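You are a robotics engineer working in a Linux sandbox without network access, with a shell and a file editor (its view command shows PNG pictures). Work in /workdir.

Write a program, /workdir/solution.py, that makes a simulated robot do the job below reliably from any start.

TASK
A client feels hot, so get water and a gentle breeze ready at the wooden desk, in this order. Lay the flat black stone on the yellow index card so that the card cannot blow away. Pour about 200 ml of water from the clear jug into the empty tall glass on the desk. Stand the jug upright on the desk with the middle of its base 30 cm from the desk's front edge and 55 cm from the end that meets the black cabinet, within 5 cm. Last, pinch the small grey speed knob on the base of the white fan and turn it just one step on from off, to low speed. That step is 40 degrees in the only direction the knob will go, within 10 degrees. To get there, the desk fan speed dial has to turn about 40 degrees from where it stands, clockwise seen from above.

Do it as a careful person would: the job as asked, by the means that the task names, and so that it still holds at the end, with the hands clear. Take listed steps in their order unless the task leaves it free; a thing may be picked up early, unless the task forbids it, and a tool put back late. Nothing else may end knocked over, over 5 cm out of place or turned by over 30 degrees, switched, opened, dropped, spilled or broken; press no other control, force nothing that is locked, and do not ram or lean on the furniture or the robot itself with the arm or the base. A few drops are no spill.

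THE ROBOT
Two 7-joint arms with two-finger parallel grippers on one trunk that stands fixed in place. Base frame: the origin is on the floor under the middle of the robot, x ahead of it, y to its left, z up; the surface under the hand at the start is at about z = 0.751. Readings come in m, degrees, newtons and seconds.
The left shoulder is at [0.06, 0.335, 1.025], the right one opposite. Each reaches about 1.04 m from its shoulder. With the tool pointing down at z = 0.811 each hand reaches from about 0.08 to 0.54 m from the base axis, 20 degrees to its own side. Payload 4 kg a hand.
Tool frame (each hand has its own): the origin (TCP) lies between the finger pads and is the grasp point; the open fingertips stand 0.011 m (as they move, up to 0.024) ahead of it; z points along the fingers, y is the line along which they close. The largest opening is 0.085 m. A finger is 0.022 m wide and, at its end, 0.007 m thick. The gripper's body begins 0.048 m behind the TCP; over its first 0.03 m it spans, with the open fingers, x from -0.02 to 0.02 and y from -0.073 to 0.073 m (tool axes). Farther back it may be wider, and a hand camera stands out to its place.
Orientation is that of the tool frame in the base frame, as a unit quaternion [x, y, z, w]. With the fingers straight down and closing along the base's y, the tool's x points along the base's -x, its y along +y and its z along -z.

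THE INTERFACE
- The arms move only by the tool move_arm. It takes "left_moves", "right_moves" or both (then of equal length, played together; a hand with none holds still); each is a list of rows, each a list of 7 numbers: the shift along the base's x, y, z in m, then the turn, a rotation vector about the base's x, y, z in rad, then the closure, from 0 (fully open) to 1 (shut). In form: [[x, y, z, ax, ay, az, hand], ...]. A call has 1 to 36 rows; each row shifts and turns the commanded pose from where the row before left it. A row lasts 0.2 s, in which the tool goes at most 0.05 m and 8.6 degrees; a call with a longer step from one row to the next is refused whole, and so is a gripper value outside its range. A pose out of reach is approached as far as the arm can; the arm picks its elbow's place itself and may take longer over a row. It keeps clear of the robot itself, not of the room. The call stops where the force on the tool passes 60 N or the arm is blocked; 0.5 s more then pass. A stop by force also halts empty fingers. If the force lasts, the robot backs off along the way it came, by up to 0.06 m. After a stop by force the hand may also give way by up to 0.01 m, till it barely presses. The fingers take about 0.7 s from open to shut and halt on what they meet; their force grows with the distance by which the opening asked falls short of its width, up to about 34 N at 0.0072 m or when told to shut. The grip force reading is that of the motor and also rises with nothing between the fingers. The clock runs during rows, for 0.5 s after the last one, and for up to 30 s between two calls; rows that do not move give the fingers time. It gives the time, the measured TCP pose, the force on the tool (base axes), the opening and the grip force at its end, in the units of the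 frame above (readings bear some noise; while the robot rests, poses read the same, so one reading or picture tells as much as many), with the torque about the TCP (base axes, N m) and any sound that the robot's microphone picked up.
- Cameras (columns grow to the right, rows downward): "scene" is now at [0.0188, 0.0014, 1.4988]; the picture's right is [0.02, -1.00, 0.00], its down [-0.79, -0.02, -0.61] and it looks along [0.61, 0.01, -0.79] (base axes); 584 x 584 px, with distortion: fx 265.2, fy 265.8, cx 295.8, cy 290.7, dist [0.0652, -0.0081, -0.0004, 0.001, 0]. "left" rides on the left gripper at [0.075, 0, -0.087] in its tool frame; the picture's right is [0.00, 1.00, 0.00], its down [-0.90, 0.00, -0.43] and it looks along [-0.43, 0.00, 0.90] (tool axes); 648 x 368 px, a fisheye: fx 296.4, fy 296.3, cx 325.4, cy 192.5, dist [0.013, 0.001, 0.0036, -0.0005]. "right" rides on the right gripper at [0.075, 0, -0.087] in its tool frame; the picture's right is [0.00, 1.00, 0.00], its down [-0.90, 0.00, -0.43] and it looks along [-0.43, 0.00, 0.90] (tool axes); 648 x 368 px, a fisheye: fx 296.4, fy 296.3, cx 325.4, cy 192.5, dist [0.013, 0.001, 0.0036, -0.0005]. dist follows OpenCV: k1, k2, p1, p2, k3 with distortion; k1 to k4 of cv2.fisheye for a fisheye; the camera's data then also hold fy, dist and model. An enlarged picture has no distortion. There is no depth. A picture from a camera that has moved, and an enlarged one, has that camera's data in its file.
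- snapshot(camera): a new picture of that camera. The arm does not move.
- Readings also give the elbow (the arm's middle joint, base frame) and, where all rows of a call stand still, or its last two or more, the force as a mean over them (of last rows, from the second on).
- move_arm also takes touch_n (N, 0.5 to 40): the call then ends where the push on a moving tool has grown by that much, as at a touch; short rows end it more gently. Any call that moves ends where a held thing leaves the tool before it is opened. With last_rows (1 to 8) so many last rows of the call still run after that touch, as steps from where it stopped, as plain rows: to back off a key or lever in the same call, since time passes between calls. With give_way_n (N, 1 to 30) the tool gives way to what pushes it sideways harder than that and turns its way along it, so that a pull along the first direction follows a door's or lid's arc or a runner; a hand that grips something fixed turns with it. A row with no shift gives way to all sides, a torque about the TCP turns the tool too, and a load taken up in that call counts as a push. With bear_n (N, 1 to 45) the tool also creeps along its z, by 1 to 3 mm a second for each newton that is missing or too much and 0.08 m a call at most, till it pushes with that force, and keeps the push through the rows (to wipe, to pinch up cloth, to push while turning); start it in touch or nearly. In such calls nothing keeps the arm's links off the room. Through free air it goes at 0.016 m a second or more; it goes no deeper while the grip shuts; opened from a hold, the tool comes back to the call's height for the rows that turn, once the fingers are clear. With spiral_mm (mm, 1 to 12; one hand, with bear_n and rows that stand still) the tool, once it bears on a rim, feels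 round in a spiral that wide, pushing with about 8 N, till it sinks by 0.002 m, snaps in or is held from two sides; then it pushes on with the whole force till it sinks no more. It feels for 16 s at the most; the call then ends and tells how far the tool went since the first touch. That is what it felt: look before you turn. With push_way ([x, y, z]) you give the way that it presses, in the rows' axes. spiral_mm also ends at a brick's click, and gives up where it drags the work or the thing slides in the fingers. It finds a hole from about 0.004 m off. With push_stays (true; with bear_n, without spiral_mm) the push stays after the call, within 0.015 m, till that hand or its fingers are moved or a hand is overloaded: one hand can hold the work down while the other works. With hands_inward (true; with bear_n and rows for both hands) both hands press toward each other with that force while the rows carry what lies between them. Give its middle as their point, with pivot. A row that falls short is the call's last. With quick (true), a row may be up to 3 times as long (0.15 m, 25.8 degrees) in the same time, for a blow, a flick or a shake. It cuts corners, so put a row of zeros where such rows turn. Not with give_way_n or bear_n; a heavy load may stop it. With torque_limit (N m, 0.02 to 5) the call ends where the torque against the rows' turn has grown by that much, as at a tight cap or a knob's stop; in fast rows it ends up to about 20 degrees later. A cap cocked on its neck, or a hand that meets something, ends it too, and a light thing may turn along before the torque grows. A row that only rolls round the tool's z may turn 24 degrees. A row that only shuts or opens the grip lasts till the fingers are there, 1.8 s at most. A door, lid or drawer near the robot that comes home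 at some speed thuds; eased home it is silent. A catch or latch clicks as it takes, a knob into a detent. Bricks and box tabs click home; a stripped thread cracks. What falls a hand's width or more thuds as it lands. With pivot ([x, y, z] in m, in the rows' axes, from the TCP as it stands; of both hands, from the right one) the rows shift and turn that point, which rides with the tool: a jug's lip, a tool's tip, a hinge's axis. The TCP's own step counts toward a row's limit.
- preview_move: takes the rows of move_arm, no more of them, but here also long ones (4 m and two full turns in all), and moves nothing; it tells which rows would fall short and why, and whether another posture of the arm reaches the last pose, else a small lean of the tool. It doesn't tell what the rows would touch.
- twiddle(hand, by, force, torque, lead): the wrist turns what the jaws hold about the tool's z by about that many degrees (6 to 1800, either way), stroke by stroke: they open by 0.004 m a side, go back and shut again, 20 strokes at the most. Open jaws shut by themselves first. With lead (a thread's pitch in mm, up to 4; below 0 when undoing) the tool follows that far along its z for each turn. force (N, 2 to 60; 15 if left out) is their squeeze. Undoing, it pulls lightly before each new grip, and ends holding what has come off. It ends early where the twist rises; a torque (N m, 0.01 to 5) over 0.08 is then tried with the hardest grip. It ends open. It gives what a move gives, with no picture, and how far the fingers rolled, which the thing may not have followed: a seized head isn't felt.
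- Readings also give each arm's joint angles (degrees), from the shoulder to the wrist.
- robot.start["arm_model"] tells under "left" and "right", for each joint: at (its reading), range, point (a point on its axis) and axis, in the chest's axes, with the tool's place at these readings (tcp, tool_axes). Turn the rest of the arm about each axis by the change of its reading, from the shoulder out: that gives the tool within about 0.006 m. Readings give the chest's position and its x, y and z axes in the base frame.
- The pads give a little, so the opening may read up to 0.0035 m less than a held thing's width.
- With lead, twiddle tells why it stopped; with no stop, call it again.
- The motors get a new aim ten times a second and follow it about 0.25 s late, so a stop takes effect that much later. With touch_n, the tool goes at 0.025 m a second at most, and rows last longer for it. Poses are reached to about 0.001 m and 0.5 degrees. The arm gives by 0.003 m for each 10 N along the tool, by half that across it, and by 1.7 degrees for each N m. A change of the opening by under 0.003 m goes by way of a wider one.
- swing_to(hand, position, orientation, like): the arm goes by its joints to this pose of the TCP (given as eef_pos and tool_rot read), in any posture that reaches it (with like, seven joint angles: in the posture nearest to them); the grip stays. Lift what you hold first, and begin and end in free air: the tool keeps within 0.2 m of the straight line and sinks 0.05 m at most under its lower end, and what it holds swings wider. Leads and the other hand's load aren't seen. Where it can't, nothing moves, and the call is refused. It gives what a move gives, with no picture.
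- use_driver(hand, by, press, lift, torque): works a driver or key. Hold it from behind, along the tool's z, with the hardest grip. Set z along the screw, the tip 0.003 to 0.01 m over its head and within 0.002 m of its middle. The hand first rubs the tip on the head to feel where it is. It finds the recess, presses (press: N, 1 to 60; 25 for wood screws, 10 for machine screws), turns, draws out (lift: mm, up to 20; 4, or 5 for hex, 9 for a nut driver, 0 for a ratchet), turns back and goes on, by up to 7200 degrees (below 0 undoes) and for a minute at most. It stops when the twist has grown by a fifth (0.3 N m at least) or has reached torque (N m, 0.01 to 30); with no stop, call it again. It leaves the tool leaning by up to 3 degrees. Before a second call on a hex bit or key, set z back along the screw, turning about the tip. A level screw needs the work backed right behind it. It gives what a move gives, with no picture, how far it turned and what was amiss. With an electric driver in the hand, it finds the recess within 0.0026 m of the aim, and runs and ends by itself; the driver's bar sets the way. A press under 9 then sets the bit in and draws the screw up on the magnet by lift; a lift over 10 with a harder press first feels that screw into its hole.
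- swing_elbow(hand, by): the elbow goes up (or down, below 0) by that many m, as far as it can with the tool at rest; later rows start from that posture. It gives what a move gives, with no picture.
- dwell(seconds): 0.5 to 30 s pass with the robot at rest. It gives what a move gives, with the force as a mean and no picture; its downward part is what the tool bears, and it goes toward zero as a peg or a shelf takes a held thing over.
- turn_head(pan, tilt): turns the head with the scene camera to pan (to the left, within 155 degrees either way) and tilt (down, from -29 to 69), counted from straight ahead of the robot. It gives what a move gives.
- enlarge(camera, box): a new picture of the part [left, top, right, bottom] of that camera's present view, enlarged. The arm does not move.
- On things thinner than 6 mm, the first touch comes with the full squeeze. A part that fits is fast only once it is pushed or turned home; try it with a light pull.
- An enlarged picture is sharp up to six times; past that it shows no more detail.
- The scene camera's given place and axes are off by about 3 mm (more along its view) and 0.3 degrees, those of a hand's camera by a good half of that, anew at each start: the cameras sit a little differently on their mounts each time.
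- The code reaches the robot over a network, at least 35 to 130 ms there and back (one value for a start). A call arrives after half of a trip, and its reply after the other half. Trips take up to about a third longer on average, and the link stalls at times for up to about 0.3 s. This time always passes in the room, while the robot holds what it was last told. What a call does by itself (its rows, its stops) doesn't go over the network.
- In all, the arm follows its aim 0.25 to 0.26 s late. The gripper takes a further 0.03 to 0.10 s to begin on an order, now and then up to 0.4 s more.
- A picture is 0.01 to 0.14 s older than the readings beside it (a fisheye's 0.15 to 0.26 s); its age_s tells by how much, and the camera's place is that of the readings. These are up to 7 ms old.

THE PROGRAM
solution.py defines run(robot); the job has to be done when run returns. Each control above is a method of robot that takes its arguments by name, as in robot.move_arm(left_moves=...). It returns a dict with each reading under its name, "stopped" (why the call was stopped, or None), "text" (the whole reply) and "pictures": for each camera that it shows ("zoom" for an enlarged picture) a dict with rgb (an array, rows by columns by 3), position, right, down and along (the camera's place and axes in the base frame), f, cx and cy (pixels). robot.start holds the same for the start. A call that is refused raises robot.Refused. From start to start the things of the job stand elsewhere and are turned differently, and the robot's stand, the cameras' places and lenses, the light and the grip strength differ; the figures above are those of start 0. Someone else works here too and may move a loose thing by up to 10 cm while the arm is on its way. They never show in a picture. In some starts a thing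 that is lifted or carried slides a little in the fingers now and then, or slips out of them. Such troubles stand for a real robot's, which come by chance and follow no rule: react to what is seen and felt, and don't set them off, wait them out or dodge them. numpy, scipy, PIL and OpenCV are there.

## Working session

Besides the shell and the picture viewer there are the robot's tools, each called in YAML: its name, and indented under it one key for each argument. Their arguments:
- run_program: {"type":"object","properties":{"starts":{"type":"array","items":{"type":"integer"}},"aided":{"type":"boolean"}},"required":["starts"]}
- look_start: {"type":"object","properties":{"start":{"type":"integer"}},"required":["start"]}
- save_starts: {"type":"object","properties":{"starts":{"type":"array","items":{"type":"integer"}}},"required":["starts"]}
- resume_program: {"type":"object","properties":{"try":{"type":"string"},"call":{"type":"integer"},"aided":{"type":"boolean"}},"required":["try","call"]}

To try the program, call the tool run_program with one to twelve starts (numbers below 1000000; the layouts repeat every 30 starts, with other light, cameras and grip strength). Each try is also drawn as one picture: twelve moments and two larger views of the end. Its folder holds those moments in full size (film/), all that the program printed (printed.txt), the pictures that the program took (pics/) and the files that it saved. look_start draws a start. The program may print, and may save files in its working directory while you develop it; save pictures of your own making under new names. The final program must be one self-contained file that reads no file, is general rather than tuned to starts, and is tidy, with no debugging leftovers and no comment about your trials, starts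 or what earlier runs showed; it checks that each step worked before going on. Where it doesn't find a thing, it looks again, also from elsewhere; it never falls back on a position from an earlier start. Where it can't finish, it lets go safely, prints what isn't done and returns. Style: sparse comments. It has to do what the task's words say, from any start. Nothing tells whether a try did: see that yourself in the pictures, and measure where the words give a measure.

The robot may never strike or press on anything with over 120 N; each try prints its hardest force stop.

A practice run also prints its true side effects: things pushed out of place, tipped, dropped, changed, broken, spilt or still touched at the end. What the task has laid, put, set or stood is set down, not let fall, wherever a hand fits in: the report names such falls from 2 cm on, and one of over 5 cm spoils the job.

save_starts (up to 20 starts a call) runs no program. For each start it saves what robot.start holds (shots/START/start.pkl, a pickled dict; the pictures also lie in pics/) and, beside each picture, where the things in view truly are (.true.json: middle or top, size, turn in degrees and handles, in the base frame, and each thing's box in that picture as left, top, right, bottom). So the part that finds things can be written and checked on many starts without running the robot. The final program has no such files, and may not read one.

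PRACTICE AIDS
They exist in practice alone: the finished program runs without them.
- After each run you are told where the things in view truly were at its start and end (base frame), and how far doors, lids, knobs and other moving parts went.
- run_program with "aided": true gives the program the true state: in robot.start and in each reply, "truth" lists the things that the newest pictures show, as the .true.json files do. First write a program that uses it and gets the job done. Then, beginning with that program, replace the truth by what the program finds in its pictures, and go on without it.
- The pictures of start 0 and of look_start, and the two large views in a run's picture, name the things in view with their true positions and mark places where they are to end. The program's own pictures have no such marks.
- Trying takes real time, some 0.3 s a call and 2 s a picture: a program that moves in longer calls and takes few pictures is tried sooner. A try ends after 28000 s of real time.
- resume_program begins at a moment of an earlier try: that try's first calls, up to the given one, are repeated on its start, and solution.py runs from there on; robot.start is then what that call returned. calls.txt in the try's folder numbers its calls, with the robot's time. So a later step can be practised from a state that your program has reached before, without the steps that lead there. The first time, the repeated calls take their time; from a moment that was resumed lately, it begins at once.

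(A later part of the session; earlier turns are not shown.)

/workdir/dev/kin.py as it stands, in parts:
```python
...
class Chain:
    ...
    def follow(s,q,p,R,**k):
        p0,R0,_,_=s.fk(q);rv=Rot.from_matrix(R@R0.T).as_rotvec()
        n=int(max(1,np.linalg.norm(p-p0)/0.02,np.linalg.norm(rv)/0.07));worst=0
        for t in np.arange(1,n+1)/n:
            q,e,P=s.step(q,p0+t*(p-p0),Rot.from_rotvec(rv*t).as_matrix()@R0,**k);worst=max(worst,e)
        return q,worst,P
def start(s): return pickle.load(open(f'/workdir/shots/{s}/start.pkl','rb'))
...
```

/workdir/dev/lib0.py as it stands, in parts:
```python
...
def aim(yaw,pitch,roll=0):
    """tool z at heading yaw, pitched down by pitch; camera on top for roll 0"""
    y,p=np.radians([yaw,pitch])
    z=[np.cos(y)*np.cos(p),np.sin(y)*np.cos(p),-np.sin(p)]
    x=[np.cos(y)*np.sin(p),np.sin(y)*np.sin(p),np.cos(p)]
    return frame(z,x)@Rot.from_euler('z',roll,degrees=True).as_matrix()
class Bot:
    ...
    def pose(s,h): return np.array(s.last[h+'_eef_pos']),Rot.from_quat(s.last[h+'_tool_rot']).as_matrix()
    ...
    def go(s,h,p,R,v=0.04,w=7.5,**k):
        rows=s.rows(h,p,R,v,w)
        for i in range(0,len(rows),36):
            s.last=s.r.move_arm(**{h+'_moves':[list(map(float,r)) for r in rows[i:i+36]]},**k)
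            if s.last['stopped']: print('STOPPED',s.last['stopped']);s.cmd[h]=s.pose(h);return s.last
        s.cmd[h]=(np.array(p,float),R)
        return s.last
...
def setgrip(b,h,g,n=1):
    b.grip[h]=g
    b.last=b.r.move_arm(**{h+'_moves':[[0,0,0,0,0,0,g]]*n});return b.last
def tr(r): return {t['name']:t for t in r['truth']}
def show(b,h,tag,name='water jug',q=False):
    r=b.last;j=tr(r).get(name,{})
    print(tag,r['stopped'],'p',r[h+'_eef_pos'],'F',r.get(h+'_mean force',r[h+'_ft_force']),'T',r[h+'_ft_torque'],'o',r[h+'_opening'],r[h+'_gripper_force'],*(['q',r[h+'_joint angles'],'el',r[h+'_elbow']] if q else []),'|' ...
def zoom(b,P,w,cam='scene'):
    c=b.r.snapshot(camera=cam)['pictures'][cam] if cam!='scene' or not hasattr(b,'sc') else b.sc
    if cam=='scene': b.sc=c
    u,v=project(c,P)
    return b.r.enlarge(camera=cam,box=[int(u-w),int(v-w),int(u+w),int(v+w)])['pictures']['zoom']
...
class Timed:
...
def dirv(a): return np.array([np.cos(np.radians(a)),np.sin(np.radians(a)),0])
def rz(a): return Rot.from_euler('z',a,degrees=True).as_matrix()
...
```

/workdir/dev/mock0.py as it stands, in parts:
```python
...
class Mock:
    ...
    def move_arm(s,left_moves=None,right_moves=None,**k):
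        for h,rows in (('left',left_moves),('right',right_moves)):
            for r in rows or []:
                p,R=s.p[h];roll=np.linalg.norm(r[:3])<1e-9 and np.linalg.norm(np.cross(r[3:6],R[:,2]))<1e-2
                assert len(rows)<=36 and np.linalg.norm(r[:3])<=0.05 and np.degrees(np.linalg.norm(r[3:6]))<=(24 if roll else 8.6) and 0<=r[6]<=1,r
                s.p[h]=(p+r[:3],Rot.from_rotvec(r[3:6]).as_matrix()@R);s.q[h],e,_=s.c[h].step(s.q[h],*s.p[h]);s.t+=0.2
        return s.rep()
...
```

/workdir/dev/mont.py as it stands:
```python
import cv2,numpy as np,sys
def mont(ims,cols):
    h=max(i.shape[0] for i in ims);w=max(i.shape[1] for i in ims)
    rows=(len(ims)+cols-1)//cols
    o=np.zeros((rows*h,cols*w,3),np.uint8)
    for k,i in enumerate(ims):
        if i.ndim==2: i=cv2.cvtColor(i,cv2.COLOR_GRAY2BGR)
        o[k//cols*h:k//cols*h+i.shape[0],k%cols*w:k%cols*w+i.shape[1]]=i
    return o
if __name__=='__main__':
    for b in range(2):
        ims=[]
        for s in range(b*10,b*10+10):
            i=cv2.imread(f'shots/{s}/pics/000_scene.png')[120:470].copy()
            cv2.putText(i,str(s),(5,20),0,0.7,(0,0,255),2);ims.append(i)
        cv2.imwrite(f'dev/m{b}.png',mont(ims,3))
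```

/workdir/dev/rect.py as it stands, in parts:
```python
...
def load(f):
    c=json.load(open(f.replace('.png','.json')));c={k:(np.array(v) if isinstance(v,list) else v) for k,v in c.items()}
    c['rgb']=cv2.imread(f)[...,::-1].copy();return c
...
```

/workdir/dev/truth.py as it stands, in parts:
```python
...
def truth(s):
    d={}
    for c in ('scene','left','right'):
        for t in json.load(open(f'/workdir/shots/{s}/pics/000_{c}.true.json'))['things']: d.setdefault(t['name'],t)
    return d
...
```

```bash
cd /workdir; cat dev/kin.py dev/tq.py dev/mock0.py dev/rect.py dev/mm.py dev/truth.py dev/tm.py
```

```text
import sys;sys.path.insert(0,'/workdir/dev')
from lib0 import *
class Chain:
    def __init__(s,start,h):
        m=start['arm_model'][h];o=np.array(start['chest position']);A=np.array(start['chest axes']).T
        s.q0=np.radians(m['at']);s.lim=np.radians(m['range'])
        s.pt=np.array(m['point'])@A.T+o;s.ax=np.array([unit(a) for a in m['axis']])@A.T
        s.tcp=A@m['tcp']+o;s.R=Rot.from_matrix(A@np.array(m['tool_axes']).T).as_matrix()
    def fk(s,q):
        Rs=Rot.from_rotvec(s.ax*(q-s.q0)[:,None]).as_matrix()
        R=np.eye(3);t=np.zeros(3);P=[];W=[]
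        for i in range(7):
            P.append(R@s.pt[i]+t);W.append(R@s.ax[i])
            t=t+R@(s.pt[i]-Rs[i]@s.pt[i]);R=R@Rs[i]
        p=R@s.tcp+t;P=np.array(P);W=np.array(W)
        return p,R@s.R,np.vstack([np.cross(W,p-P).T,W.T]),P
    def step(s,q,p,R,it=4,w=np.ones(7),null=None):
        for _ in range(it):
            p0,R0,J,P=s.fk(q)
            e=np.r_[p-p0,Rot.from_matrix(R@R0.T).as_rotvec()]
            Jw=J*w;Ji=Jw.T@np.linalg.inv(J@Jw.T+1e-5*np.eye(6))
            dq=Ji@e
            if null is not None: dq=dq+(np.eye(7)-Ji@J)@null(q,P)
            q=np.clip(q+dq/max(1,np.abs(dq).max()/0.3),s.lim[:,0],s.lim[:,1])
        p0,R0,J,P=s.fk(q)
        return q,np.linalg.norm(p-p0)+0.2*Rot.from_matrix(R@R0.T).magnitude(),P
    def follow(s,q,p,R,**k):
        p0,R0,_,_=s.fk(q);rv=Rot.from_matrix(R@R0.T).as_rotvec()
        n=int(max(1,np.linalg.norm(p-p0)/0.02,np.linalg.norm(rv)/0.07));worst=0
        for t in np.arange(1,n+1)/n:
            q,e,P=s.step(q,p0+t*(p-p0),Rot.from_rotvec(rv*t).as_matrix()@R0,**k);worst=max(worst,e)
        return q,worst,P
def start(s): return pickle.load(open(f'/workdir/shots/{s}/start.pkl','rb'))
if __name__=='__main__':
    np.set_printoptions(precision=3,suppress=True,linewidth=160)
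    st=start(7);c=Chain(st,'left');q=c.q0.copy();print(np.degrees(q))
    q[6]-=np.radians(170)
    obs=[([0.5,0,1.0],aim(-90,20,0),[16.7, 37.8, 17.5, 107.1, -86.6, 80.7, 142.6]),([0.5,0,1.0],aim(-90,0,45),[-38.6, 94.5, -87.4, 106.2, 1.5, 22.4, 138.8]),([0.5,0,1.0],aim(-90,0,-45),[-37.2, 82.6, -74.2, 106.2, -38.3, 28.2, 83.8]),([0.55,0,1.0],aim(-10,30,0),[5.2, 50.1, -74.7, 117.4, -63.0, -82.9, 61.5])]
    for p,R,qq in obs:
        q,e,P=c.follow(q,np.array(p),R);print(np.degrees(q).round(0),round(e,4),P[3],qq,c.fk(np.radians(qq))[0]);q=np.radians(qq)
    st=start(5);c=Chain(st,'left');q,e,P=c.follow(c.q0,np.array([0.35,0.42,1.2]),aim(0,90,180));print(np.degrees(q),e,[-91.1, 17.8, -99.9, 77.7, 18.0, 104.4, 175.5])
    c=Chain(st,'right');q,e,P=c.follow(c.q0,np.array([0.30,-0.42,1.2]),aim(0,90,180));print(np.degrees(q),e,[-90.3, 32.0, -123.3, 82.9, 28.8, 113.2, 154.7])
from kin import *
np.set_printoptions(precision=1,suppress=True,linewidth=160)
def torque(c,q,F,T=np.zeros(3)):
    p,R,J,P=c.fk(q);W=J[3:].T
    s,e,w=P[1],P[3],P[5]
    ms=[(1.16,s+(e-s)*0.24,1),(1.16,s+(e-s)*0.78,2),(0.93,e+(w-e)*0.24,3),(0.68,e+(w-e)*0.87,4),(0.68,w+R[:,2]*0.045,5),(0.5,w+R[:,2]*0.135,6),(1.05,w+R[:,2]*0.22,6)]
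    t=J[:3].T@F+J[3:].T@T
    for m,x,k in ms:
        for i in range(k+1): t[i]+=W[i]@np.cross(x-P[i],[0,0,-9.81*m])
    return t
if __name__=='__main__':
    c=Chain(start(11),'left')
    L=pickle.load(open('runs/008_start11/log.pkl','rb'))
    for n,k,o,w,_ in L[:30]:
        if 'left_joint angles' in o:
            print(n,o['left_eef_pos'],o['left_ft_force'],torque(c,np.radians(o['left_joint angles']),np.array(o['left_ft_force']),np.array(o['left_ft_torque'])))
    print(L[8][2]['text'][:600])
    print({k for n,_,o,w,_ in L for k in o})
    for n,k,o,w,_ in L:
        for l in o['text'].split('\n'):
            if not any(l.startswith(a) for a in ('left','right','clock','chest','head')): print(n,l)
from kin import *
import runpy,copy
from truth import truth
class Mock:
    class Refused(Exception): pass
    def __init__(s,n):
        s.start=start(n);s.start['truth']=list(truth(n).values());s.c={h:Chain(s.start,h) for h in ('left','right')};s.q={h:s.c[h].q0.copy() for h in s.c}
        s.p={h:(s.c[h].tcp.copy(),s.c[h].R.copy()) for h in s.c};s.t=0
    def rep(s):
        r=dict(s.start);r['clock']=s.t;r['pictures']=dict(s.start['pictures'],zoom=s.start['pictures']['scene'])
        for h in s.c:
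            p,R,_,P=s.c[h].fk(s.q[h]);r[h+'_eef_pos']=p.round(4).tolist();r[h+'_tool_rot']=Rot.from_matrix(R).as_quat().tolist();r[h+'_joint angles']=np.degrees(s.q[h]).round().tolist();r[h+'_elbow']=P[3].round(2).tolist();r[h+'_mean force']=[0,0,s.t*0.03]
        return r
    def move_arm(s,left_moves=None,right_moves=None,**k):
        for h,rows in (('left',left_moves),('right',right_moves)):
            for r in rows or []:
                p,R=s.p[h];roll=np.linalg.norm(r[:3])<1e-9 and np.linalg.norm(np.cross(r[3:6],R[:,2]))<1e-2
                assert len(rows)<=36 and np.linalg.norm(r[:3])<=0.05 and np.degrees(np.linalg.norm(r[3:6]))<=(24 if roll else 8.6) and 0<=r[6]<=1,r
                s.p[h]=(p+r[:3],Rot.from_rotvec(r[3:6]).as_matrix()@R);s.q[h],e,_=s.c[h].step(s.q[h],*s.p[h]);s.t+=0.2
        return s.rep()
    def swing_to(s,hand,position,orientation,like=None):
        s.p[hand]=(np.array(position),Rot.from_quat(orientation).as_matrix());s.q[hand]=s.c[hand].step(np.radians(like) if like else s.q[hand],*s.p[hand],it=40)[0];return s.rep()
    def dwell(s,seconds): s.t+=seconds;return s.rep()
    def __getattr__(s,n): return lambda **k:s.rep()
if __name__=='__main__':
    os.chdir('/tmp');m=Mock(int(sys.argv[1]));runpy.run_path('/workdir/solution.py')['run'](m);print('sim time',m.t)
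import sys,json;sys.path.insert(0,'/workdir/dev')
from lib0 import *
from mont import mont
def load(f):
    c=json.load(open(f.replace('.png','.json')));c={k:(np.array(v) if isinstance(v,list) else v) for k,v in c.items()}
    c['rgb']=cv2.imread(f)[...,::-1].copy();return c
def rect(c,o,ex,ey,xr,yr,res,grid=0.01,gain=1.6):
    xs=np.arange(xr[0],xr[1],res);ys=np.arange(yr[1],yr[0],-res)
    X,Y=np.meshgrid(xs,ys)
    P=np.asarray(o)+X[...,None]*np.asarray(ex)+Y[...,None]*np.asarray(ey)
    uv=project(c,P).astype(np.float32)
    im=cv2.remap(c['rgb'][...,::-1].copy(),uv[...,0],uv[...,1],cv2.INTER_CUBIC)
    im=np.clip(im*gain,0,255).astype(np.uint8)
    if grid:
        for x in np.arange(np.ceil(xr[0]/grid),xr[1]/grid):
            for y in np.arange(np.ceil(yr[0]/grid),yr[1]/grid):
                p=(int(round((x*grid-xr[0])/res)),int(round((yr[1]-y*grid)/res)))
                cv2.circle(im,p,2 if x%5==0 and y%5==0 else 1,(0,0,255) if x==0 or y==0 else (0,255,255),-1)
    return im
if __name__=='__main__':
    d=np.array([np.cos(np.radians(-66.3)),np.sin(np.radians(-66.3)),0]);n=np.array([-d[1],d[0],0])
    o=np.array([0.827,0.084,0.751])
    a=load('runs/004_start5/pics/005_zoom.png');b=load('runs/004_start5/pics/036_zoom.png')
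    ims=[rect(c,o,d,[0,0,1],(-0.11,0.11),(-0.02,0.23),0.00035) for c in (a,b)]
    ims+=[rect(a,o+[0,0,0.209],d,n,(-0.11,0.11),(-0.08,0.08),0.00035)]
    cv2.imwrite('dev/a.png',mont(ims,3))
import sys,cv2;sys.path.insert(0,'/workdir/dev')
from mont import mont
out,cols=sys.argv[1],int(sys.argv[2])
ims=[]
for f in sys.argv[3:]:
    i=cv2.imread(f);cv2.putText(i,'/'.join(f.split('/')[-3::2]),(5,15),0,0.5,(0,0,255),1);ims.append(i)
cv2.imwrite(out,mont(ims,cols))
import json,sys
def truth(s):
    d={}
    for c in ('scene','left','right'):
        for t in json.load(open(f'/workdir/shots/{s}/pics/000_{c}.true.json'))['things']: d.setdefault(t['name'],t)
    return d
if __name__=='__main__':
    import collections
    names=collections.Counter()
    for s in range(20):
        d=truth(s)
        names.update(d.keys())
        o=f'{s:2d} '
        for n in ['spa stone','index card','water jug','tall glass','desk fan speed dial','desk fan vanes','desk']:
            t=d.get(n)
            if t is None: o+=' none';continue
            c=t.get('centre',t.get('top'))
            o+=f" | {c[0]:.3f} {c[1]:.3f} "+(f"{t['yaw']:.0f}" if 'yaw' in t else f'{c[2]}')
        print(o)
    print(names)
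    for s in range(20):
        d=truth(s)
        print(s,[d[n]['size'] for n in ['spa stone','index card','water jug','tall glass']],d['desk']['top'][2],d['desk']['size'],d['desk fan vanes']['axis'],d['water jug']['handles'])
import pickle,collections,sys
L=pickle.load(open(sys.argv[1]+'/log.pkl','rb'));d=collections.defaultdict(lambda:[0,0,0])
for n,k,o,w,c in L: d[n][0]+=1;d[n][1]+=round(w,1);d[n][2]+=round(c,1)
print(dict(d));print(' '.join(f'{n[:2]}:{w:.1f}/{c:.1f}' for n,k,o,w,c in L))
```

```bash
cd /workdir; python3 dev/truth.py | head -24; python3 - <<'E'
import sys;sys.path.insert(0,'dev')
from truth import truth
for k,v in truth(3).items(): print(k,v)
E
```

```text
 0  | 0.297 0.341 -54 | 0.651 0.240 118 | 0.797 0.054 171 | 0.293 0.024 56 | 0.765 -0.260 0.798 | 0.793 -0.260 1.016 | 0.720 0.297 -90
 1  | 0.393 0.172 93 | 0.585 0.235 66 | 0.928 0.091 172 | 0.432 -0.087 -45 | 0.815 -0.210 0.798 none | 0.770 0.347 -90
 2  | 0.380 0.057 10 | 0.726 0.174 -83 | 0.764 -0.047 -179 | 0.293 -0.137 -34 | 0.815 -0.310 0.798 none | 0.770 0.247 -90
 3  | 0.399 0.259 55 | 0.463 0.053 -179 | 0.617 0.120 -87 | 0.301 -0.241 -180 | 0.765 -0.260 0.798 | 0.793 -0.260 1.016 | 0.720 0.297 -90
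 4  | 0.337 0.251 -172 | 0.570 -0.018 -82 | 0.928 0.061 -19 | 0.401 -0.326 -117 | 0.765 -0.310 0.798 none | 0.720 0.247 -90
 5  | 0.384 0.115 -50 | 0.521 0.303 -24 | 0.827 0.084 -66 | 0.336 -0.225 101 | 0.765 -0.260 0.798 | 0.793 -0.260 1.016 | 0.720 0.297 -90
 6  | 0.366 -0.026 146 | 0.598 0.009 -95 | 0.944 0.062 8 | 0.298 -0.194 -74 | 0.815 -0.260 0.798 none | 0.770 0.297 -90
 7  | 0.456 -0.017 151 | 0.506 0.210 169 | 0.703 0.048 -95 | 0.333 -0.290 179 | 0.765 -0.260 0.798 | 0.793 -0.260 1.016 | 0.720 0.297 -90
 8  | 0.329 0.258 -39 | 0.553 0.237 158 | 0.815 0.054 102 | 0.299 0.009 78 | 0.765 -0.210 0.798 | 0.793 -0.210 1.016 | 0.720 0.347 -90
 9  | 0.407 0.276 65 | 0.677 0.222 146 | 0.758 0.047 -14 | 0.315 0.007 98 | 0.815 -0.260 0.798 | 0.843 -0.260 1.016 | 0.770 0.297 -90
10  | 0.295 0.103 -106 | 0.629 0.232 21 | 0.756 0.001 0 | 0.258 -0.212 161 | 0.765 -0.260 0.798 none | 0.720 0.297 -90
11  | 0.373 0.341 147 | 0.609 0.166 -178 | 0.968 0.071 -15 | 0.431 -0.177 12 | 0.815 -0.260 0.798 none | 0.770 0.297 -90
12  | 0.355 0.350 -94 | 0.633 0.212 -48 | 0.587 0.017 138 | 0.384 -0.369 74 | 0.765 -0.260 0.798 | 0.793 -0.260 1.016 | 0.720 0.297 -90
13  | 0.452 0.289 -117 | 0.524 0.091 7 | 0.708 0.089 -132 | 0.271 0.044 -132 | 0.765 -0.260 0.798 | 0.793 -0.260 1.016 | 0.720 0.297 -90
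14  | 0.354 0.199 71 | 0.637 0.088 -10 | 0.890 0.042 105 | 0.374 -0.317 -132 | 0.815 -0.310 0.798 none | 0.770 0.247 -90
15  | 0.301 0.266 -32 | 0.692 0.176 44 | 0.714 -0.002 9 | 0.418 -0.314 -28 | 0.815 -0.310 0.798 none | 0.770 0.247 -90
16  | 0.238 0.107 -5 | 0.664 0.188 105 | 0.839 0.033 -172 | 0.283 -0.215 -94 | 0.765 -0.260 0.798 none | 0.720 0.297 -90
17  | 0.361 -0.004 177 | 0.545 0.022 -111 | 0.887 0.069 -79 | 0.411 -0.213 -83 | 0.815 -0.260 0.798 none | 0.770 0.297 -90
18  | 0.344 -0.015 125 | 0.656 0.082 -119 | 0.844 0.048 -154 | 0.474 -0.244 -173 | 0.815 -0.260 0.798 none | 0.770 0.297 -90
19  | 0.519 0.062 -24 | 0.586 -0.075 28 | 0.819 -0.004 -14 | 0.319 -0.039 93 | 0.815 -0.310 0.798 none | 0.770 0.247 -90
Counter({'spa stone': 20, 'index card': 20, 'water jug': 20, 'tall glass': 20, 'desk': 20, 'desk fan speed dial': 20, 'tissue': 14, 'glass coaster': 13, 'open tissue box': 12, 'desk fan vanes': 8, 'metronome weight': 5, 'rating slider': 2})
0 [[0.074, 0.056, 0.02], [0.127, 0.076, 0.002], [0.175, 0.119, 0.21], [0.069, 0.068, 0.158]] 0.751 [1.44, 0.5] [1.0, 0.0, 0.0] [[0.718, 0.067, 0.885]]
spa stone {'name': 'spa stone', 'centre': [0.399, 0.259, 0.761], 'size': [0.074, 0.056, 0.02], 'yaw': 55.0, 'tilt': 0, 'foot_top_z': [0.751, 0.771], 'box': [202, 300, 222, 315]}
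index card {'name': 'index card', 'centre': [0.463, 0.053, 0.752], 'size': [0.127, 0.076, 0.002], 'yaw': -179.0, 'tilt': 0, 'foot_top_z': [0.75, 0.754], 'box': [264, 274, 287, 306]}
water jug {'name': 'water jug', 'centre': [0.617, 0.12, 0.856], 'size': [0.175, 0.119, 0.21], 'yaw': -87.0, 'tilt': 0, 'foot_top_z': [0.751, 0.961], 'handles': [[0.622, 0.04, 0.885]], 'box': [218, 201, 277, 268]}
tall glass {'name': 'tall glass', 'centre': [0.301, -0.241, 0.83], 'size': [0.069, 0.068, 0.158], 'yaw': -180.0, 'tilt': 0, 'foot_top_z': [0.751, 0.909], 'box': [357, 295, 397, 340]}
desk {'name': 'desk', 'top': [0.72, 0.297, 0.751], 'size': [1.44, 0.5], 'yaw': -90.0}
desk fan speed dial {'name': 'desk fan speed dial', 'centre': [0.765, -0.26, 0.798], 'handles': [[0.765, -0.26, 0.797]], 'moves': 'turns', 'axis': [0.0, 0.0, -1.0], 'pivot': [0.765, -0.26, 0.787], 'now': 0.0, 'shut_open': [0.0, 120.0]}
tissue {'name': 'tissue', 'centre': [0.56, -0.335, 0.805], 'corners': [[0.614, -0.43, 0.8], [0.603, -0.234, 0.8], [0.504, -0.24, 0.8], [0.514, -0.435, 0.8]], 'top_z': 0.84, 'box': [354, 247, 418, 258]}
glass coaster {'name': 'glass coaster', 'centre': [0.54, -0.15, 0.755], 'size': [0.091, 0.091, 0.009], 'yaw': -90.0, 'tilt': 0, 'foot_top_z': [0.751, 0.76], 'box': [318, 258, 343, 279]}
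desk fan vanes {'name': 'desk fan vanes', 'centre': [0.793, -0.26, 1.016], 'moves': 'turns', 'axis': [1.0, 0.0, 0.0], 'pivot': [0.82, -0.26, 1.016], 'now': 0.0, 'shut_open': [0.0, 180.0], 'box': [333, 117, 378, 183]}
open tissue box {'name': 'open tissue box', 'centre': [0.555, -0.335, 0.786], 'size': [0.216, 0.117, 0.07], 'yaw': -87.0, 'tilt': 0, 'foot_top_z': [0.751, 0.821], 'box': [348, 236, 424, 280]}
metronome weight {'name': 'metronome weight', 'centre': [0.782, 0.27, 0.898], 'handles': [[0.78, 0.27, 0.897]], 'moves': 'slides', 'axis': [0.0, 0.0, 1.0], 'now': -0.0, 'shut_open': [-0.03, 0.028]}Traceback (most recent call last):
  File "/workdir/dev/truth.py", line 23, in <module>
    print(s,[d[n]['size'] for n in ['spa stone','index card','water jug','tall glass']],d['desk']['top'][2],d['desk']['size'],d['desk fan vanes']['axis'],d['water jug']['handles'])
                                                                                                                              ~^^^^^^^^^^^^^^^^^^
KeyError: 'desk fan vanes'
```

View /workdir/runs/008_start11/pics/003_scene.png

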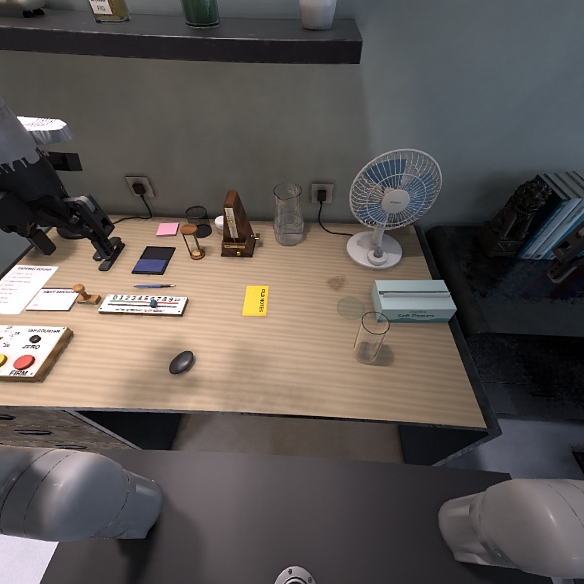

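View /workdir/runs/004_start5/pics/004_scene.png

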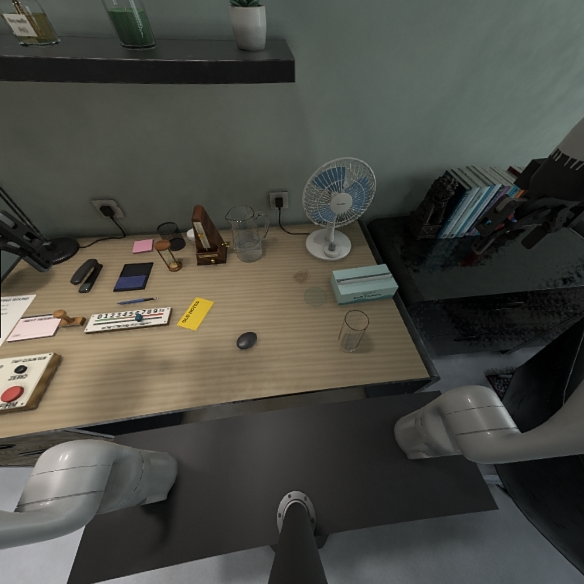

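```bash
cd /workdir; cat > dev/t3.py <<'E'
from kin import *
np.set_printoptions(precision=3,suppress=True,linewidth=170)
st=start(11)
for h in ('left','right'):
    print({k:np.array(v) for k,v in st['arm_model'][h].items()})
c={h:Chain(st,h) for h in ('left','right')}
L=pickle.load(open('runs/008_start11/log.pkl','rb'))
q={h:c[h].q0.copy() for h in c}
for n,k,o,w,dt in L:
    if 'left_joint angles' not in o: continue
    h='left'
    qa=np.radians(o[h+'_joint angles'])
    if n=='move_arm' and np.abs(qa-q[h]).max()>0.1:
        qq,e,P=c[h].follow(q[h],np.array(o[h+'_eef_pos']),Rot.from_quat(o[h+'_tool_rot']).as_matrix())
        print(n,len(k.get('left_moves')),round(dt,1),np.degrees(qa).round(),np.degrees(qq-qa).round(),round(e,3),(P[3]-o['left_elbow']))
    elif n=='swing_to': print(n,dt,np.degrees(qa).round(),k)
    q[h]=qa
for s in range(20):
    st=start(s);print(s,st['left_eef_pos'],st['left_joint angles'],st['right_eef_pos'],st['head pan, tilt'],round(st['pictures']['scene']['f']),round(st['pictures']['left']['f']))
E
python3 dev/t3.py; grep -il preview runs/*/calls.txt runs/*/printed.txt
```

```text
{'at': array([ 28.06,   6.78,  -7.43,  72.3 ,   0.89, 100.97, 144.74]), 'range': array([[-175.,  175.],
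       [-126.,  126.],
       [-175.,  175.],
       [   2.,  145.],
       [-175.,  175.],
       [-117.,  117.],
       [-175.,  175.]]), 'point': array([[ 0.06 ,  0.33 , -0.128],
       [ 0.062,  0.335,  0.   ],
       [ 0.087,  0.329,  0.209],
       [ 0.106,  0.312,  0.418],
       [ 0.269,  0.189,  0.458],
       [ 0.354,  0.128,  0.478],
       [ 0.354,  0.128,  0.31 ]]), 'axis': array([[ 0.   ,  0.   , -1.   ],
       [ 0.47 ,  0.882,  0.   ],
       [ 0.104, -0.056,  0.993],
       [ 0.58 ,  0.815, -0.015],
       [ 0.801, -0.567,  0.19 ],
       [ 0.577,  0.816,  0.   ],
       [ 0.   ,  0.   , -1.   ]]), 'slides': array([False, False, False, False, False, False, False]), 'tcp': array([0.354, 0.128, 0.168]), 'tool_axes': array([[-1.,  0., -0.],
       [ 0.,  1.,  0.],
       [ 0.,  0., -1.]])}
{'at': array([ 34.53,   6.07,   0.31,  76.31,  -0.04,  97.62, 145.77]), 'range': array([[-175.,  175.],
       [-126.,  126.],
       [-175.,  175.],
       [   2.,  145.],
       [-175.,  175.],
       [-117.,  117.],
       [-175.,  175.]]), 'point': array([[ 0.06 , -0.33 , -0.128],
       [ 0.063, -0.334,  0.   ],
       [ 0.085, -0.327,  0.209],
       [ 0.1  , -0.309,  0.418],
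       [ 0.267, -0.188,  0.446],
       [ 0.354, -0.129,  0.46 ],
       [ 0.354, -0.128,  0.293]]), 'axis': array([[ 0.   ,  0.   ,  1.   ],
       [-0.567,  0.824,  0.   ],
       [-0.087, -0.06 , -0.994],
       [-0.562,  0.827, -0.001],
       [-0.82 , -0.557, -0.133],
       [-0.562,  0.827,  0.   ],
       [ 0.   , -0.   ,  1.   ]]), 'slides': array([False, False, False, False, False, False, False]), 'tcp': array([ 0.354, -0.128,  0.151]), 'tool_axes': array([[-1.,  0.,  0.],
       [ 0.,  1.,  0.],
       [ 0.,  0., -1.]])}
move_arm 24 5.6 [  5.  -2.  12.  82.   1. 101.   8.] [ 2. -0.  2.  0.  0.  0. -0.] 0.0 [0.    0.001 0.   ]
move_arm 10 3.1 [ 22.  16.   1.  95.   8.  24. -11.] [ 0. -0.  0.  0. -0. -0.  0.] 0.0 [-0.002 -0.002  0.002]
move_arm 8 2.7 [20. 70.  1. 11.  2. 54. -5.] [-0.  0. -2.  0.  2.  0. -0.] 0.0 [0.001 0.    0.002]
move_arm 7 2.2 [20. 68.  1. 25.  3. 42. -5.] [-0.  0. -0. -0. -0.  0.  0.] 0.0 [ 0.001  0.001 -0.   ]
move_arm 8 2.2 [ 31.  45.   8.  72.   6.  21. -16.] [-0.  0.  0. -0.  0.  0. -0.] 0.0 [ 0.001 -0.    -0.004]
move_arm 14 3.5 [ 78.  52.  56.  73.   3.  61. -81.] [ 0.  0.  0. -0. -0.  0.  0.] 0.0 [ 0.    -0.002  0.   ]
move_arm 5 1.7 [ 78.  48.  56.  67.   5.  68. -78.] [ 0.  0.  0.  0. -0.  0.  0.] 0.0 [-0.001 -0.001 -0.004]
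move_arm 7 2.2 [102.  15.  80. 105.  30.  55. -78.] [-0. -0. -0. -0.  0.  0. -0.] 0.0 [0.004 0.    0.001]
swing_to 10.299999999999997 [-50.  64. -77.  92.  -8.  33.  74.] {'hand': 'left', 'position': [0.6447059809025997, 0.1661904260236473, 1.0448691626801825], 'orientation': [0.7034986974371996, -0.4176546373561246, 0.4455938315409081, 0.3634560824800987], 'like': [-55, 50, -78, 120, -14, 2, 70]}
move_arm 4 1.4 [-49.  79. -72.  95.  -3.  25.  83.] [-0. -0.  0.  0. -0. -0.  0.] 0.0 [-0.002 -0.     0.002]
move_arm 11 3.0 [-36.  83. -71.  90.  -2.  17.  82.] [-0. -0.  0. -0. -1.  0.  0.] 0.0 [ 0.001 -0.003 -0.001]
move_arm 11 3.6 [-37.  76. -72.  91.  -4.  19.  78.] [-0. -0.  0.  0. -0. -0.  0.] 0.0 [-0.001 -0.001  0.001]
move_arm 9 2.7 [-19.  61. -68. 111. -10. -28.  78.] [ 0. -1.  1. -0.  1.  0. -2.] 0.0 [-0.    -0.004  0.003]
move_arm 9 3.2 [ -6.  48. -59. 119. -12. -47.  86.] [-0.  1. -1. -0. -0. -0.  1.] 0.0 [ 0.004  0.002 -0.002]
move_arm 11 3.8 [ -6.  49. -59. 120. -12. -47.  86.] [ 0. -1.  1. -0.  1.  0. -1.] 0.0 [-0.002 -0.001  0.   ]
move_arm 9 2.4 [-19.  61. -66. 112.  -7. -29.  75.] [-0.  0. -0.  0. -1. -0.  1.] 0.0 [ 0.001  0.001 -0.004]
move_arm 9 2.5 [-37.  76. -72.  90.  -4.  20.  78.] [-0.  1. -1. -0.  3.  0. -2.] 0.0 [-0.002  0.001 -0.004]
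move_arm 5 2.4 [-49.  79. -73.  95.  -1.  26.  81.] [ 0. -0.  0. -0. -0.  0.  0.] 0.0 [ 0.001 -0.001 -0.001]
0 [0.409, 0.2101, 1.1202] [-2.5, 8.9, -25.6, 84.1, 3.8, 87.8, 157.1] [0.4259, -0.1735, 1.1463] [1.1, 52.4] 265 296
1 [0.3311, 0.1784, 1.1834] [25.6, 0.1, -3.3, 81.3, 0.0, 98.7, 151.1] [0.3418, -0.1571, 1.202] [-4.4, 45.5] 209 296
2 [0.3672, 0.0814, 1.1818] [41.4, 11.6, 3.5, 68.4, -0.7, 100.0, 141.9] [0.3716, -0.2705, 1.1787] [-4.0, 55.6] 246 296
3 [0.4463, 0.11, 1.12] [13.6, 19.9, -24.4, 70.5, 8.1, 91.3, 143.5] [0.4213, -0.1845, 1.12] [-2.6, 58.9] 248 296
4 [0.3641, 0.095, 1.2063] [37.3, 10.9, -0.3, 64.7, 0.1, 104.3, 142.4] [0.3206, -0.1969, 1.1918] [-11.1, 54.2] 221 296
5 [0.4226, 0.1818, 1.1202] [-12.6, 15.5, -47.0, 79.9, 11.2, 89.4, 146.6] [0.4249, -0.1758, 1.1202] [-7.1, 52.6] 232 296
6 [0.4535, 0.0756, 1.1201] [22.0, 22.7, -17.8, 65.5, 6.8, 92.7, 141.8] [0.4135, -0.2015, 1.1491] [-10.6, 50.7] 205 296
7 [0.4388, 0.1374, 1.12] [1.7, 18.8, -37.2, 74.1, 11.2, 90.7, 142.8] [0.4027, -0.2222, 1.1728] [-14.4, 54.7] 256 296
8 [0.3241, 0.1909, 1.2246] [33.2, -0.6, 5.6, 74.2, 0.1, 106.4, 152.4] [0.4155, -0.1972, 1.1506] [1.7, 48.6] 227 296
9 [0.3554, 0.1229, 1.1787] [32.7, 6.9, -2.5, 74.8, 0.3, 98.3, 144.9] [0.4139, -0.2006, 1.1205] [0.1, 49.6] 283 296
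10 [0.4442, 0.1193, 1.12] [12.4, 18.9, -24.3, 71.8, 7.7, 90.9, 144.6] [0.3413, -0.1579, 1.1998] [-5.5, 53.6] 241 296
11 [0.3537, 0.1281, 1.1931] [28.1, 6.8, -7.4, 72.3, 0.9, 101.0, 144.7] [0.3537, -0.1285, 1.1753] [2.9, 49.8] 285 296
12 [0.3642, 0.0945, 1.1742] [31.3, 10.4, -8.1, 71.6, 1.5, 98.2, 140.9] [0.4245, -0.1761, 1.1422] [-3.9, 45.8] 256 296
13 [0.355, 0.1251, 1.1984] [28.5, 7.3, -7.4, 70.8, 1.0, 102.0, 144.4] [0.4165, -0.1949, 1.1203] [-5.6, 54.5] 295 296
14 [0.3703, 0.0668, 1.1866] [36.5, 13.7, -5.2, 64.9, 1.3, 101.4, 138.7] [0.3811, -0.2572, 1.12] [-19.4, 59.9] 206 296
15 [0.4294, 0.1645, 1.1199] [5.9, 14.0, -24.2, 78.1, 5.7, 89.1, 150.4] [0.4119, -0.2045, 1.1201] [-7.6, 52.9] 242 296
16 [0.3487, 0.1408, 1.2058] [30.1, 5.4, -3.3, 71.4, 0.3, 103.2, 146.6] [0.3275, -0.185, 1.2093] [-13.7, 54.6] 247 296
17 [0.3613, 0.1054, 1.182] [24.8, 9.6, -14.9, 71.3, 2.5, 99.4, 140.9] [0.3717, -0.2704, 1.1752] [-11.9, 48.4] 281 296
18 [0.3623, 0.101, 1.1475] [30.1, 9.2, -8.5, 77.8, 1.3, 93.0, 141.6] [0.4036, -0.2207, 1.1202] [-1.1, 58.9] 214 296
19 [0.3629, 0.0996, 1.2119] [32.7, 10.8, -5.8, 64.0, 1.1, 105.3, 141.8] [0.3878, -0.2471, 1.1499] [-24.3, 48.2] 204 296
```

```bash
cd /workdir; ls runs/004_start5/pics runs/005_start0/pics runs/006_start7/pics| grep png; python3 dev/mm.py dev/a.png 2 runs/004_start5/pics/007_zoom.png runs/004_start5/pics/008_zoom.png runs/004_start5/pics/041_*.png; cat runs/004_start5/calls.txt | tail -12 | cut -c1-200
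```

```text
000_left.png
000_right.png
000_scene.png
004_scene.png
005_zoom.png
006_zoom.png
007_zoom.png
008_zoom.png
029_left.png
030_scene.png
031_zoom.png
034_left.png
035_scene.png
036_zoom.png
039_right.png
040_scene.png
041_zoom.png
000_left.png
000_right.png
000_scene.png
004_scene.png
005_scene.png
018_scene.png
019_zoom.png
026_scene.png
039_zoom.png
046_scene.png
059_zoom.png
066_scene.png
078_zoom.png
000_left.png
000_right.png
000_scene.png
005_scene.png
006_zoom.png
009_zoom.png
011_zoom.png
013_zoom.png
017_scene.png
021_left.png
024_zoom.png
032_zoom.png
039_scene.png
043_left.png
046_zoom.png
054_zoom.png
061_scene.png
065_left.png
068_zoom.png
075_zoom.png
19 122.2 s swing_to
20 122.3 s snapshot
21 122.4 s snapshot
22 122.5 s enlarge
23 131.8 s swing_to
24 131.9 s snapshot
25 132.0 s snapshot
26 132.2 s enlarge
27 140.8 s swing_to
28 140.9 s snapshot
29 141.1 s snapshot
30 141.1 s enlarge
```

View /workdir/dev/a.png

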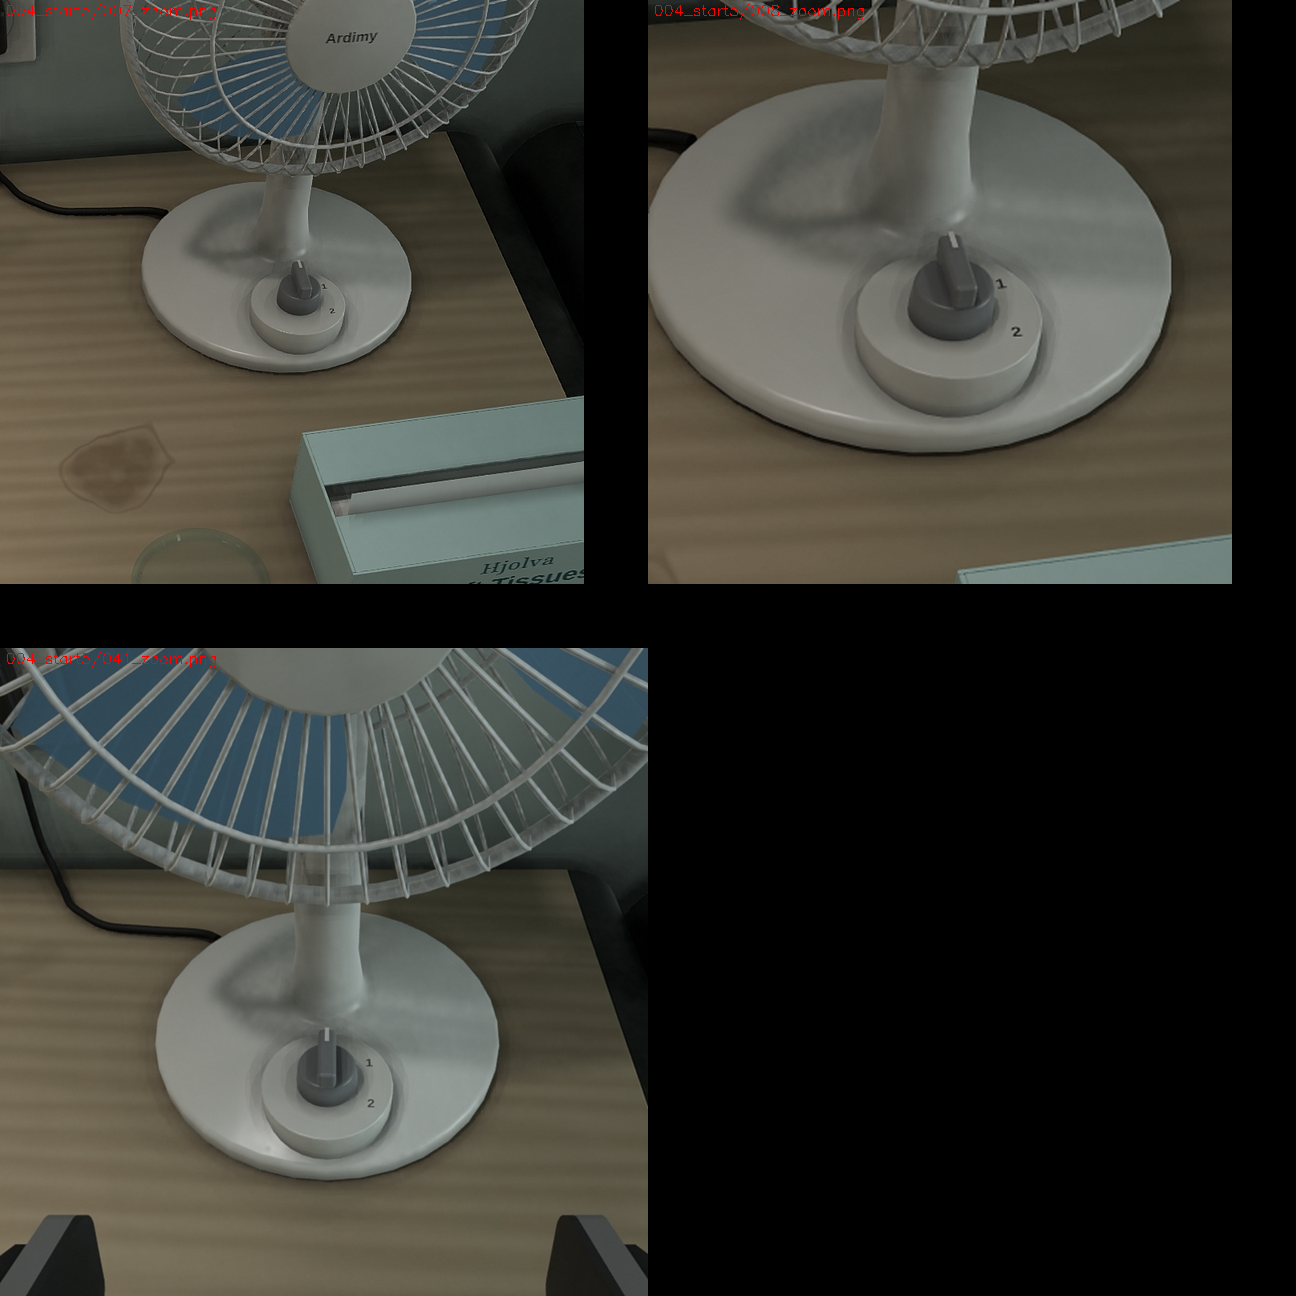

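```bash
cd /workdir; cat > solution.py <<'E'
import sys,os
sys.path.insert(0,'/workdir/dev')
from lib0 import *
def run(robot):
    robot=Timed(robot)
    b=Bot(robot)
    n=21
    d={h:(np.array([0.30,y,1.21])-b.cmd[h][0])/n for h,y in (('left',0.5),('right',-0.48))}
    a=np.radians(179.9)/n
    b.last=robot.move_arm(left_moves=[[*map(float,d['left']),0,0,a,0]]*n,right_moves=[[*map(float,d['right']),0,0,-a,0]]*n);b.cmd={k:b.pose(k) for k in b.cmd}
    show(b,'left','park',q=True);show(b,'right','park',q=True)
    robot.turn_head(pan=0,tilt=52)
    b.last=robot.snapshot(camera='scene');c=b.sc=b.last['pictures']['scene'];T=tr(b.last);print(b.last.keys())
    f=c['f'];w=0.78*f
    robot.enlarge(camera='scene',box=[int(c['cx']-w),int(c['cy']-w),int(c['cx']+w),int(c['cy']+w)])
    def z(P,r):
        zoom(b,P,max(20,r*f/np.linalg.norm(np.array(P)-c['position'])))
    z([0.75,0.02,0.88],0.3)
    z([0.36,-0.15,0.86],0.27)
    z(T['water jug']['centre'],0.16)
    z(T['tall glass']['centre'],0.13)
    z(T['spa stone']['centre'],0.13)
    K=np.array(T['desk fan speed dial']['centre'])
    z(K,0.07)
    mode=int(abs(robot.start['head pan, tilt'][0])*10)%2
    if os.path.basename(os.getcwd()).endswith(('32','33','34','36')):
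        h='right'
        def k(tag):
            show(b,h,tag,q=True);t=tr(b.last).get('desk fan speed dial');print('   ',t and (t['now'],t['centre']),[l for l in b.last['text'].split('\n') if not l.startswith(('left','right','clock','chest','head'))])
        body=os.path.basename(os.getcwd()).endswith(('32','34'))
        h0=20 if body else 0
        pitch=38
        R=aim(h0,pitch)
        corner=np.array([K[0],K[1],0.789 if body else 0.799])+0.003*dirv(h0)
        p=corner-R@[-0.011,0,0.022]
        b.grip[h]=0.45
        b.go(h,[0.5,-0.33,1.1],aim(0,60));k('via')
        b.go(h,p-0.12*R[:,2],R);k('hover')
        zoom(b,K,70,cam=h)
        b.go(h,p-0.03*R[:,2],R);k('near')
        zoom(b,K,90,cam=h)
        b.go(h,p,R,v=0.005,touch_n=6);k('at')
        setgrip(b,h,1.0);k('shut')
        robot.snapshot(camera=h)
        for a in (10,20,30,40):
            Q=rz(-a);b.go(h,K+Q@(p-K),Q@R,w=2.5);k(f'turn {a}')
        b.last=robot.snapshot(camera=h);k('turned')
        setgrip(b,h,0.45);k('open')
        b.go(h,K+Q@(p-K)-0.08*(Q@R)[:,2],Q@R);k('off')
        zoom(b,K,70,cam=h)
        b.go(h,[0.5,-0.4,1.1],aim(0,60));k('via')
        z(K,0.07)
        print(robot.preview_move(right_moves=[[0.6,0,0,0,0,0,0]])['text'])
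E
python3 dev/mock0.py 2 | tail -3
```

```text
park None p [0.2998, -0.48, 1.2099] F [0, 0, 0.25200000000000006] T [-0.01, 0.01, -0.05] o 0.085 0.0 q [-137.0, 5.0, -109.0, 78.0, 5.0, 104.0, 28.0] el [0.03, -0.34, 1.44] | [0.764, -0.047, 0.856] -179.0 0 [[0.684, -0.049, 0.885]] []
dict_keys(['stopped', 'text', 'clock', 'left_eef_pos', 'left_tool_rot', 'left_ft_force', 'left_ft_torque', 'left_opening', 'left_gripper_force', 'left_joint angles', 'left_elbow', 'right_eef_pos', 'right_tool_rot', 'right_ft_force', 'right_ft_torque', 'right_opening', 'right_gripper_force', 'right_joint angles', 'right_elbow', 'chest position', 'chest axes', 'head pan, tilt', 'pictures', 'arm_model', 'truth', 'left_mean force', 'right_mean force'])
sim time 8.400000000000002
```

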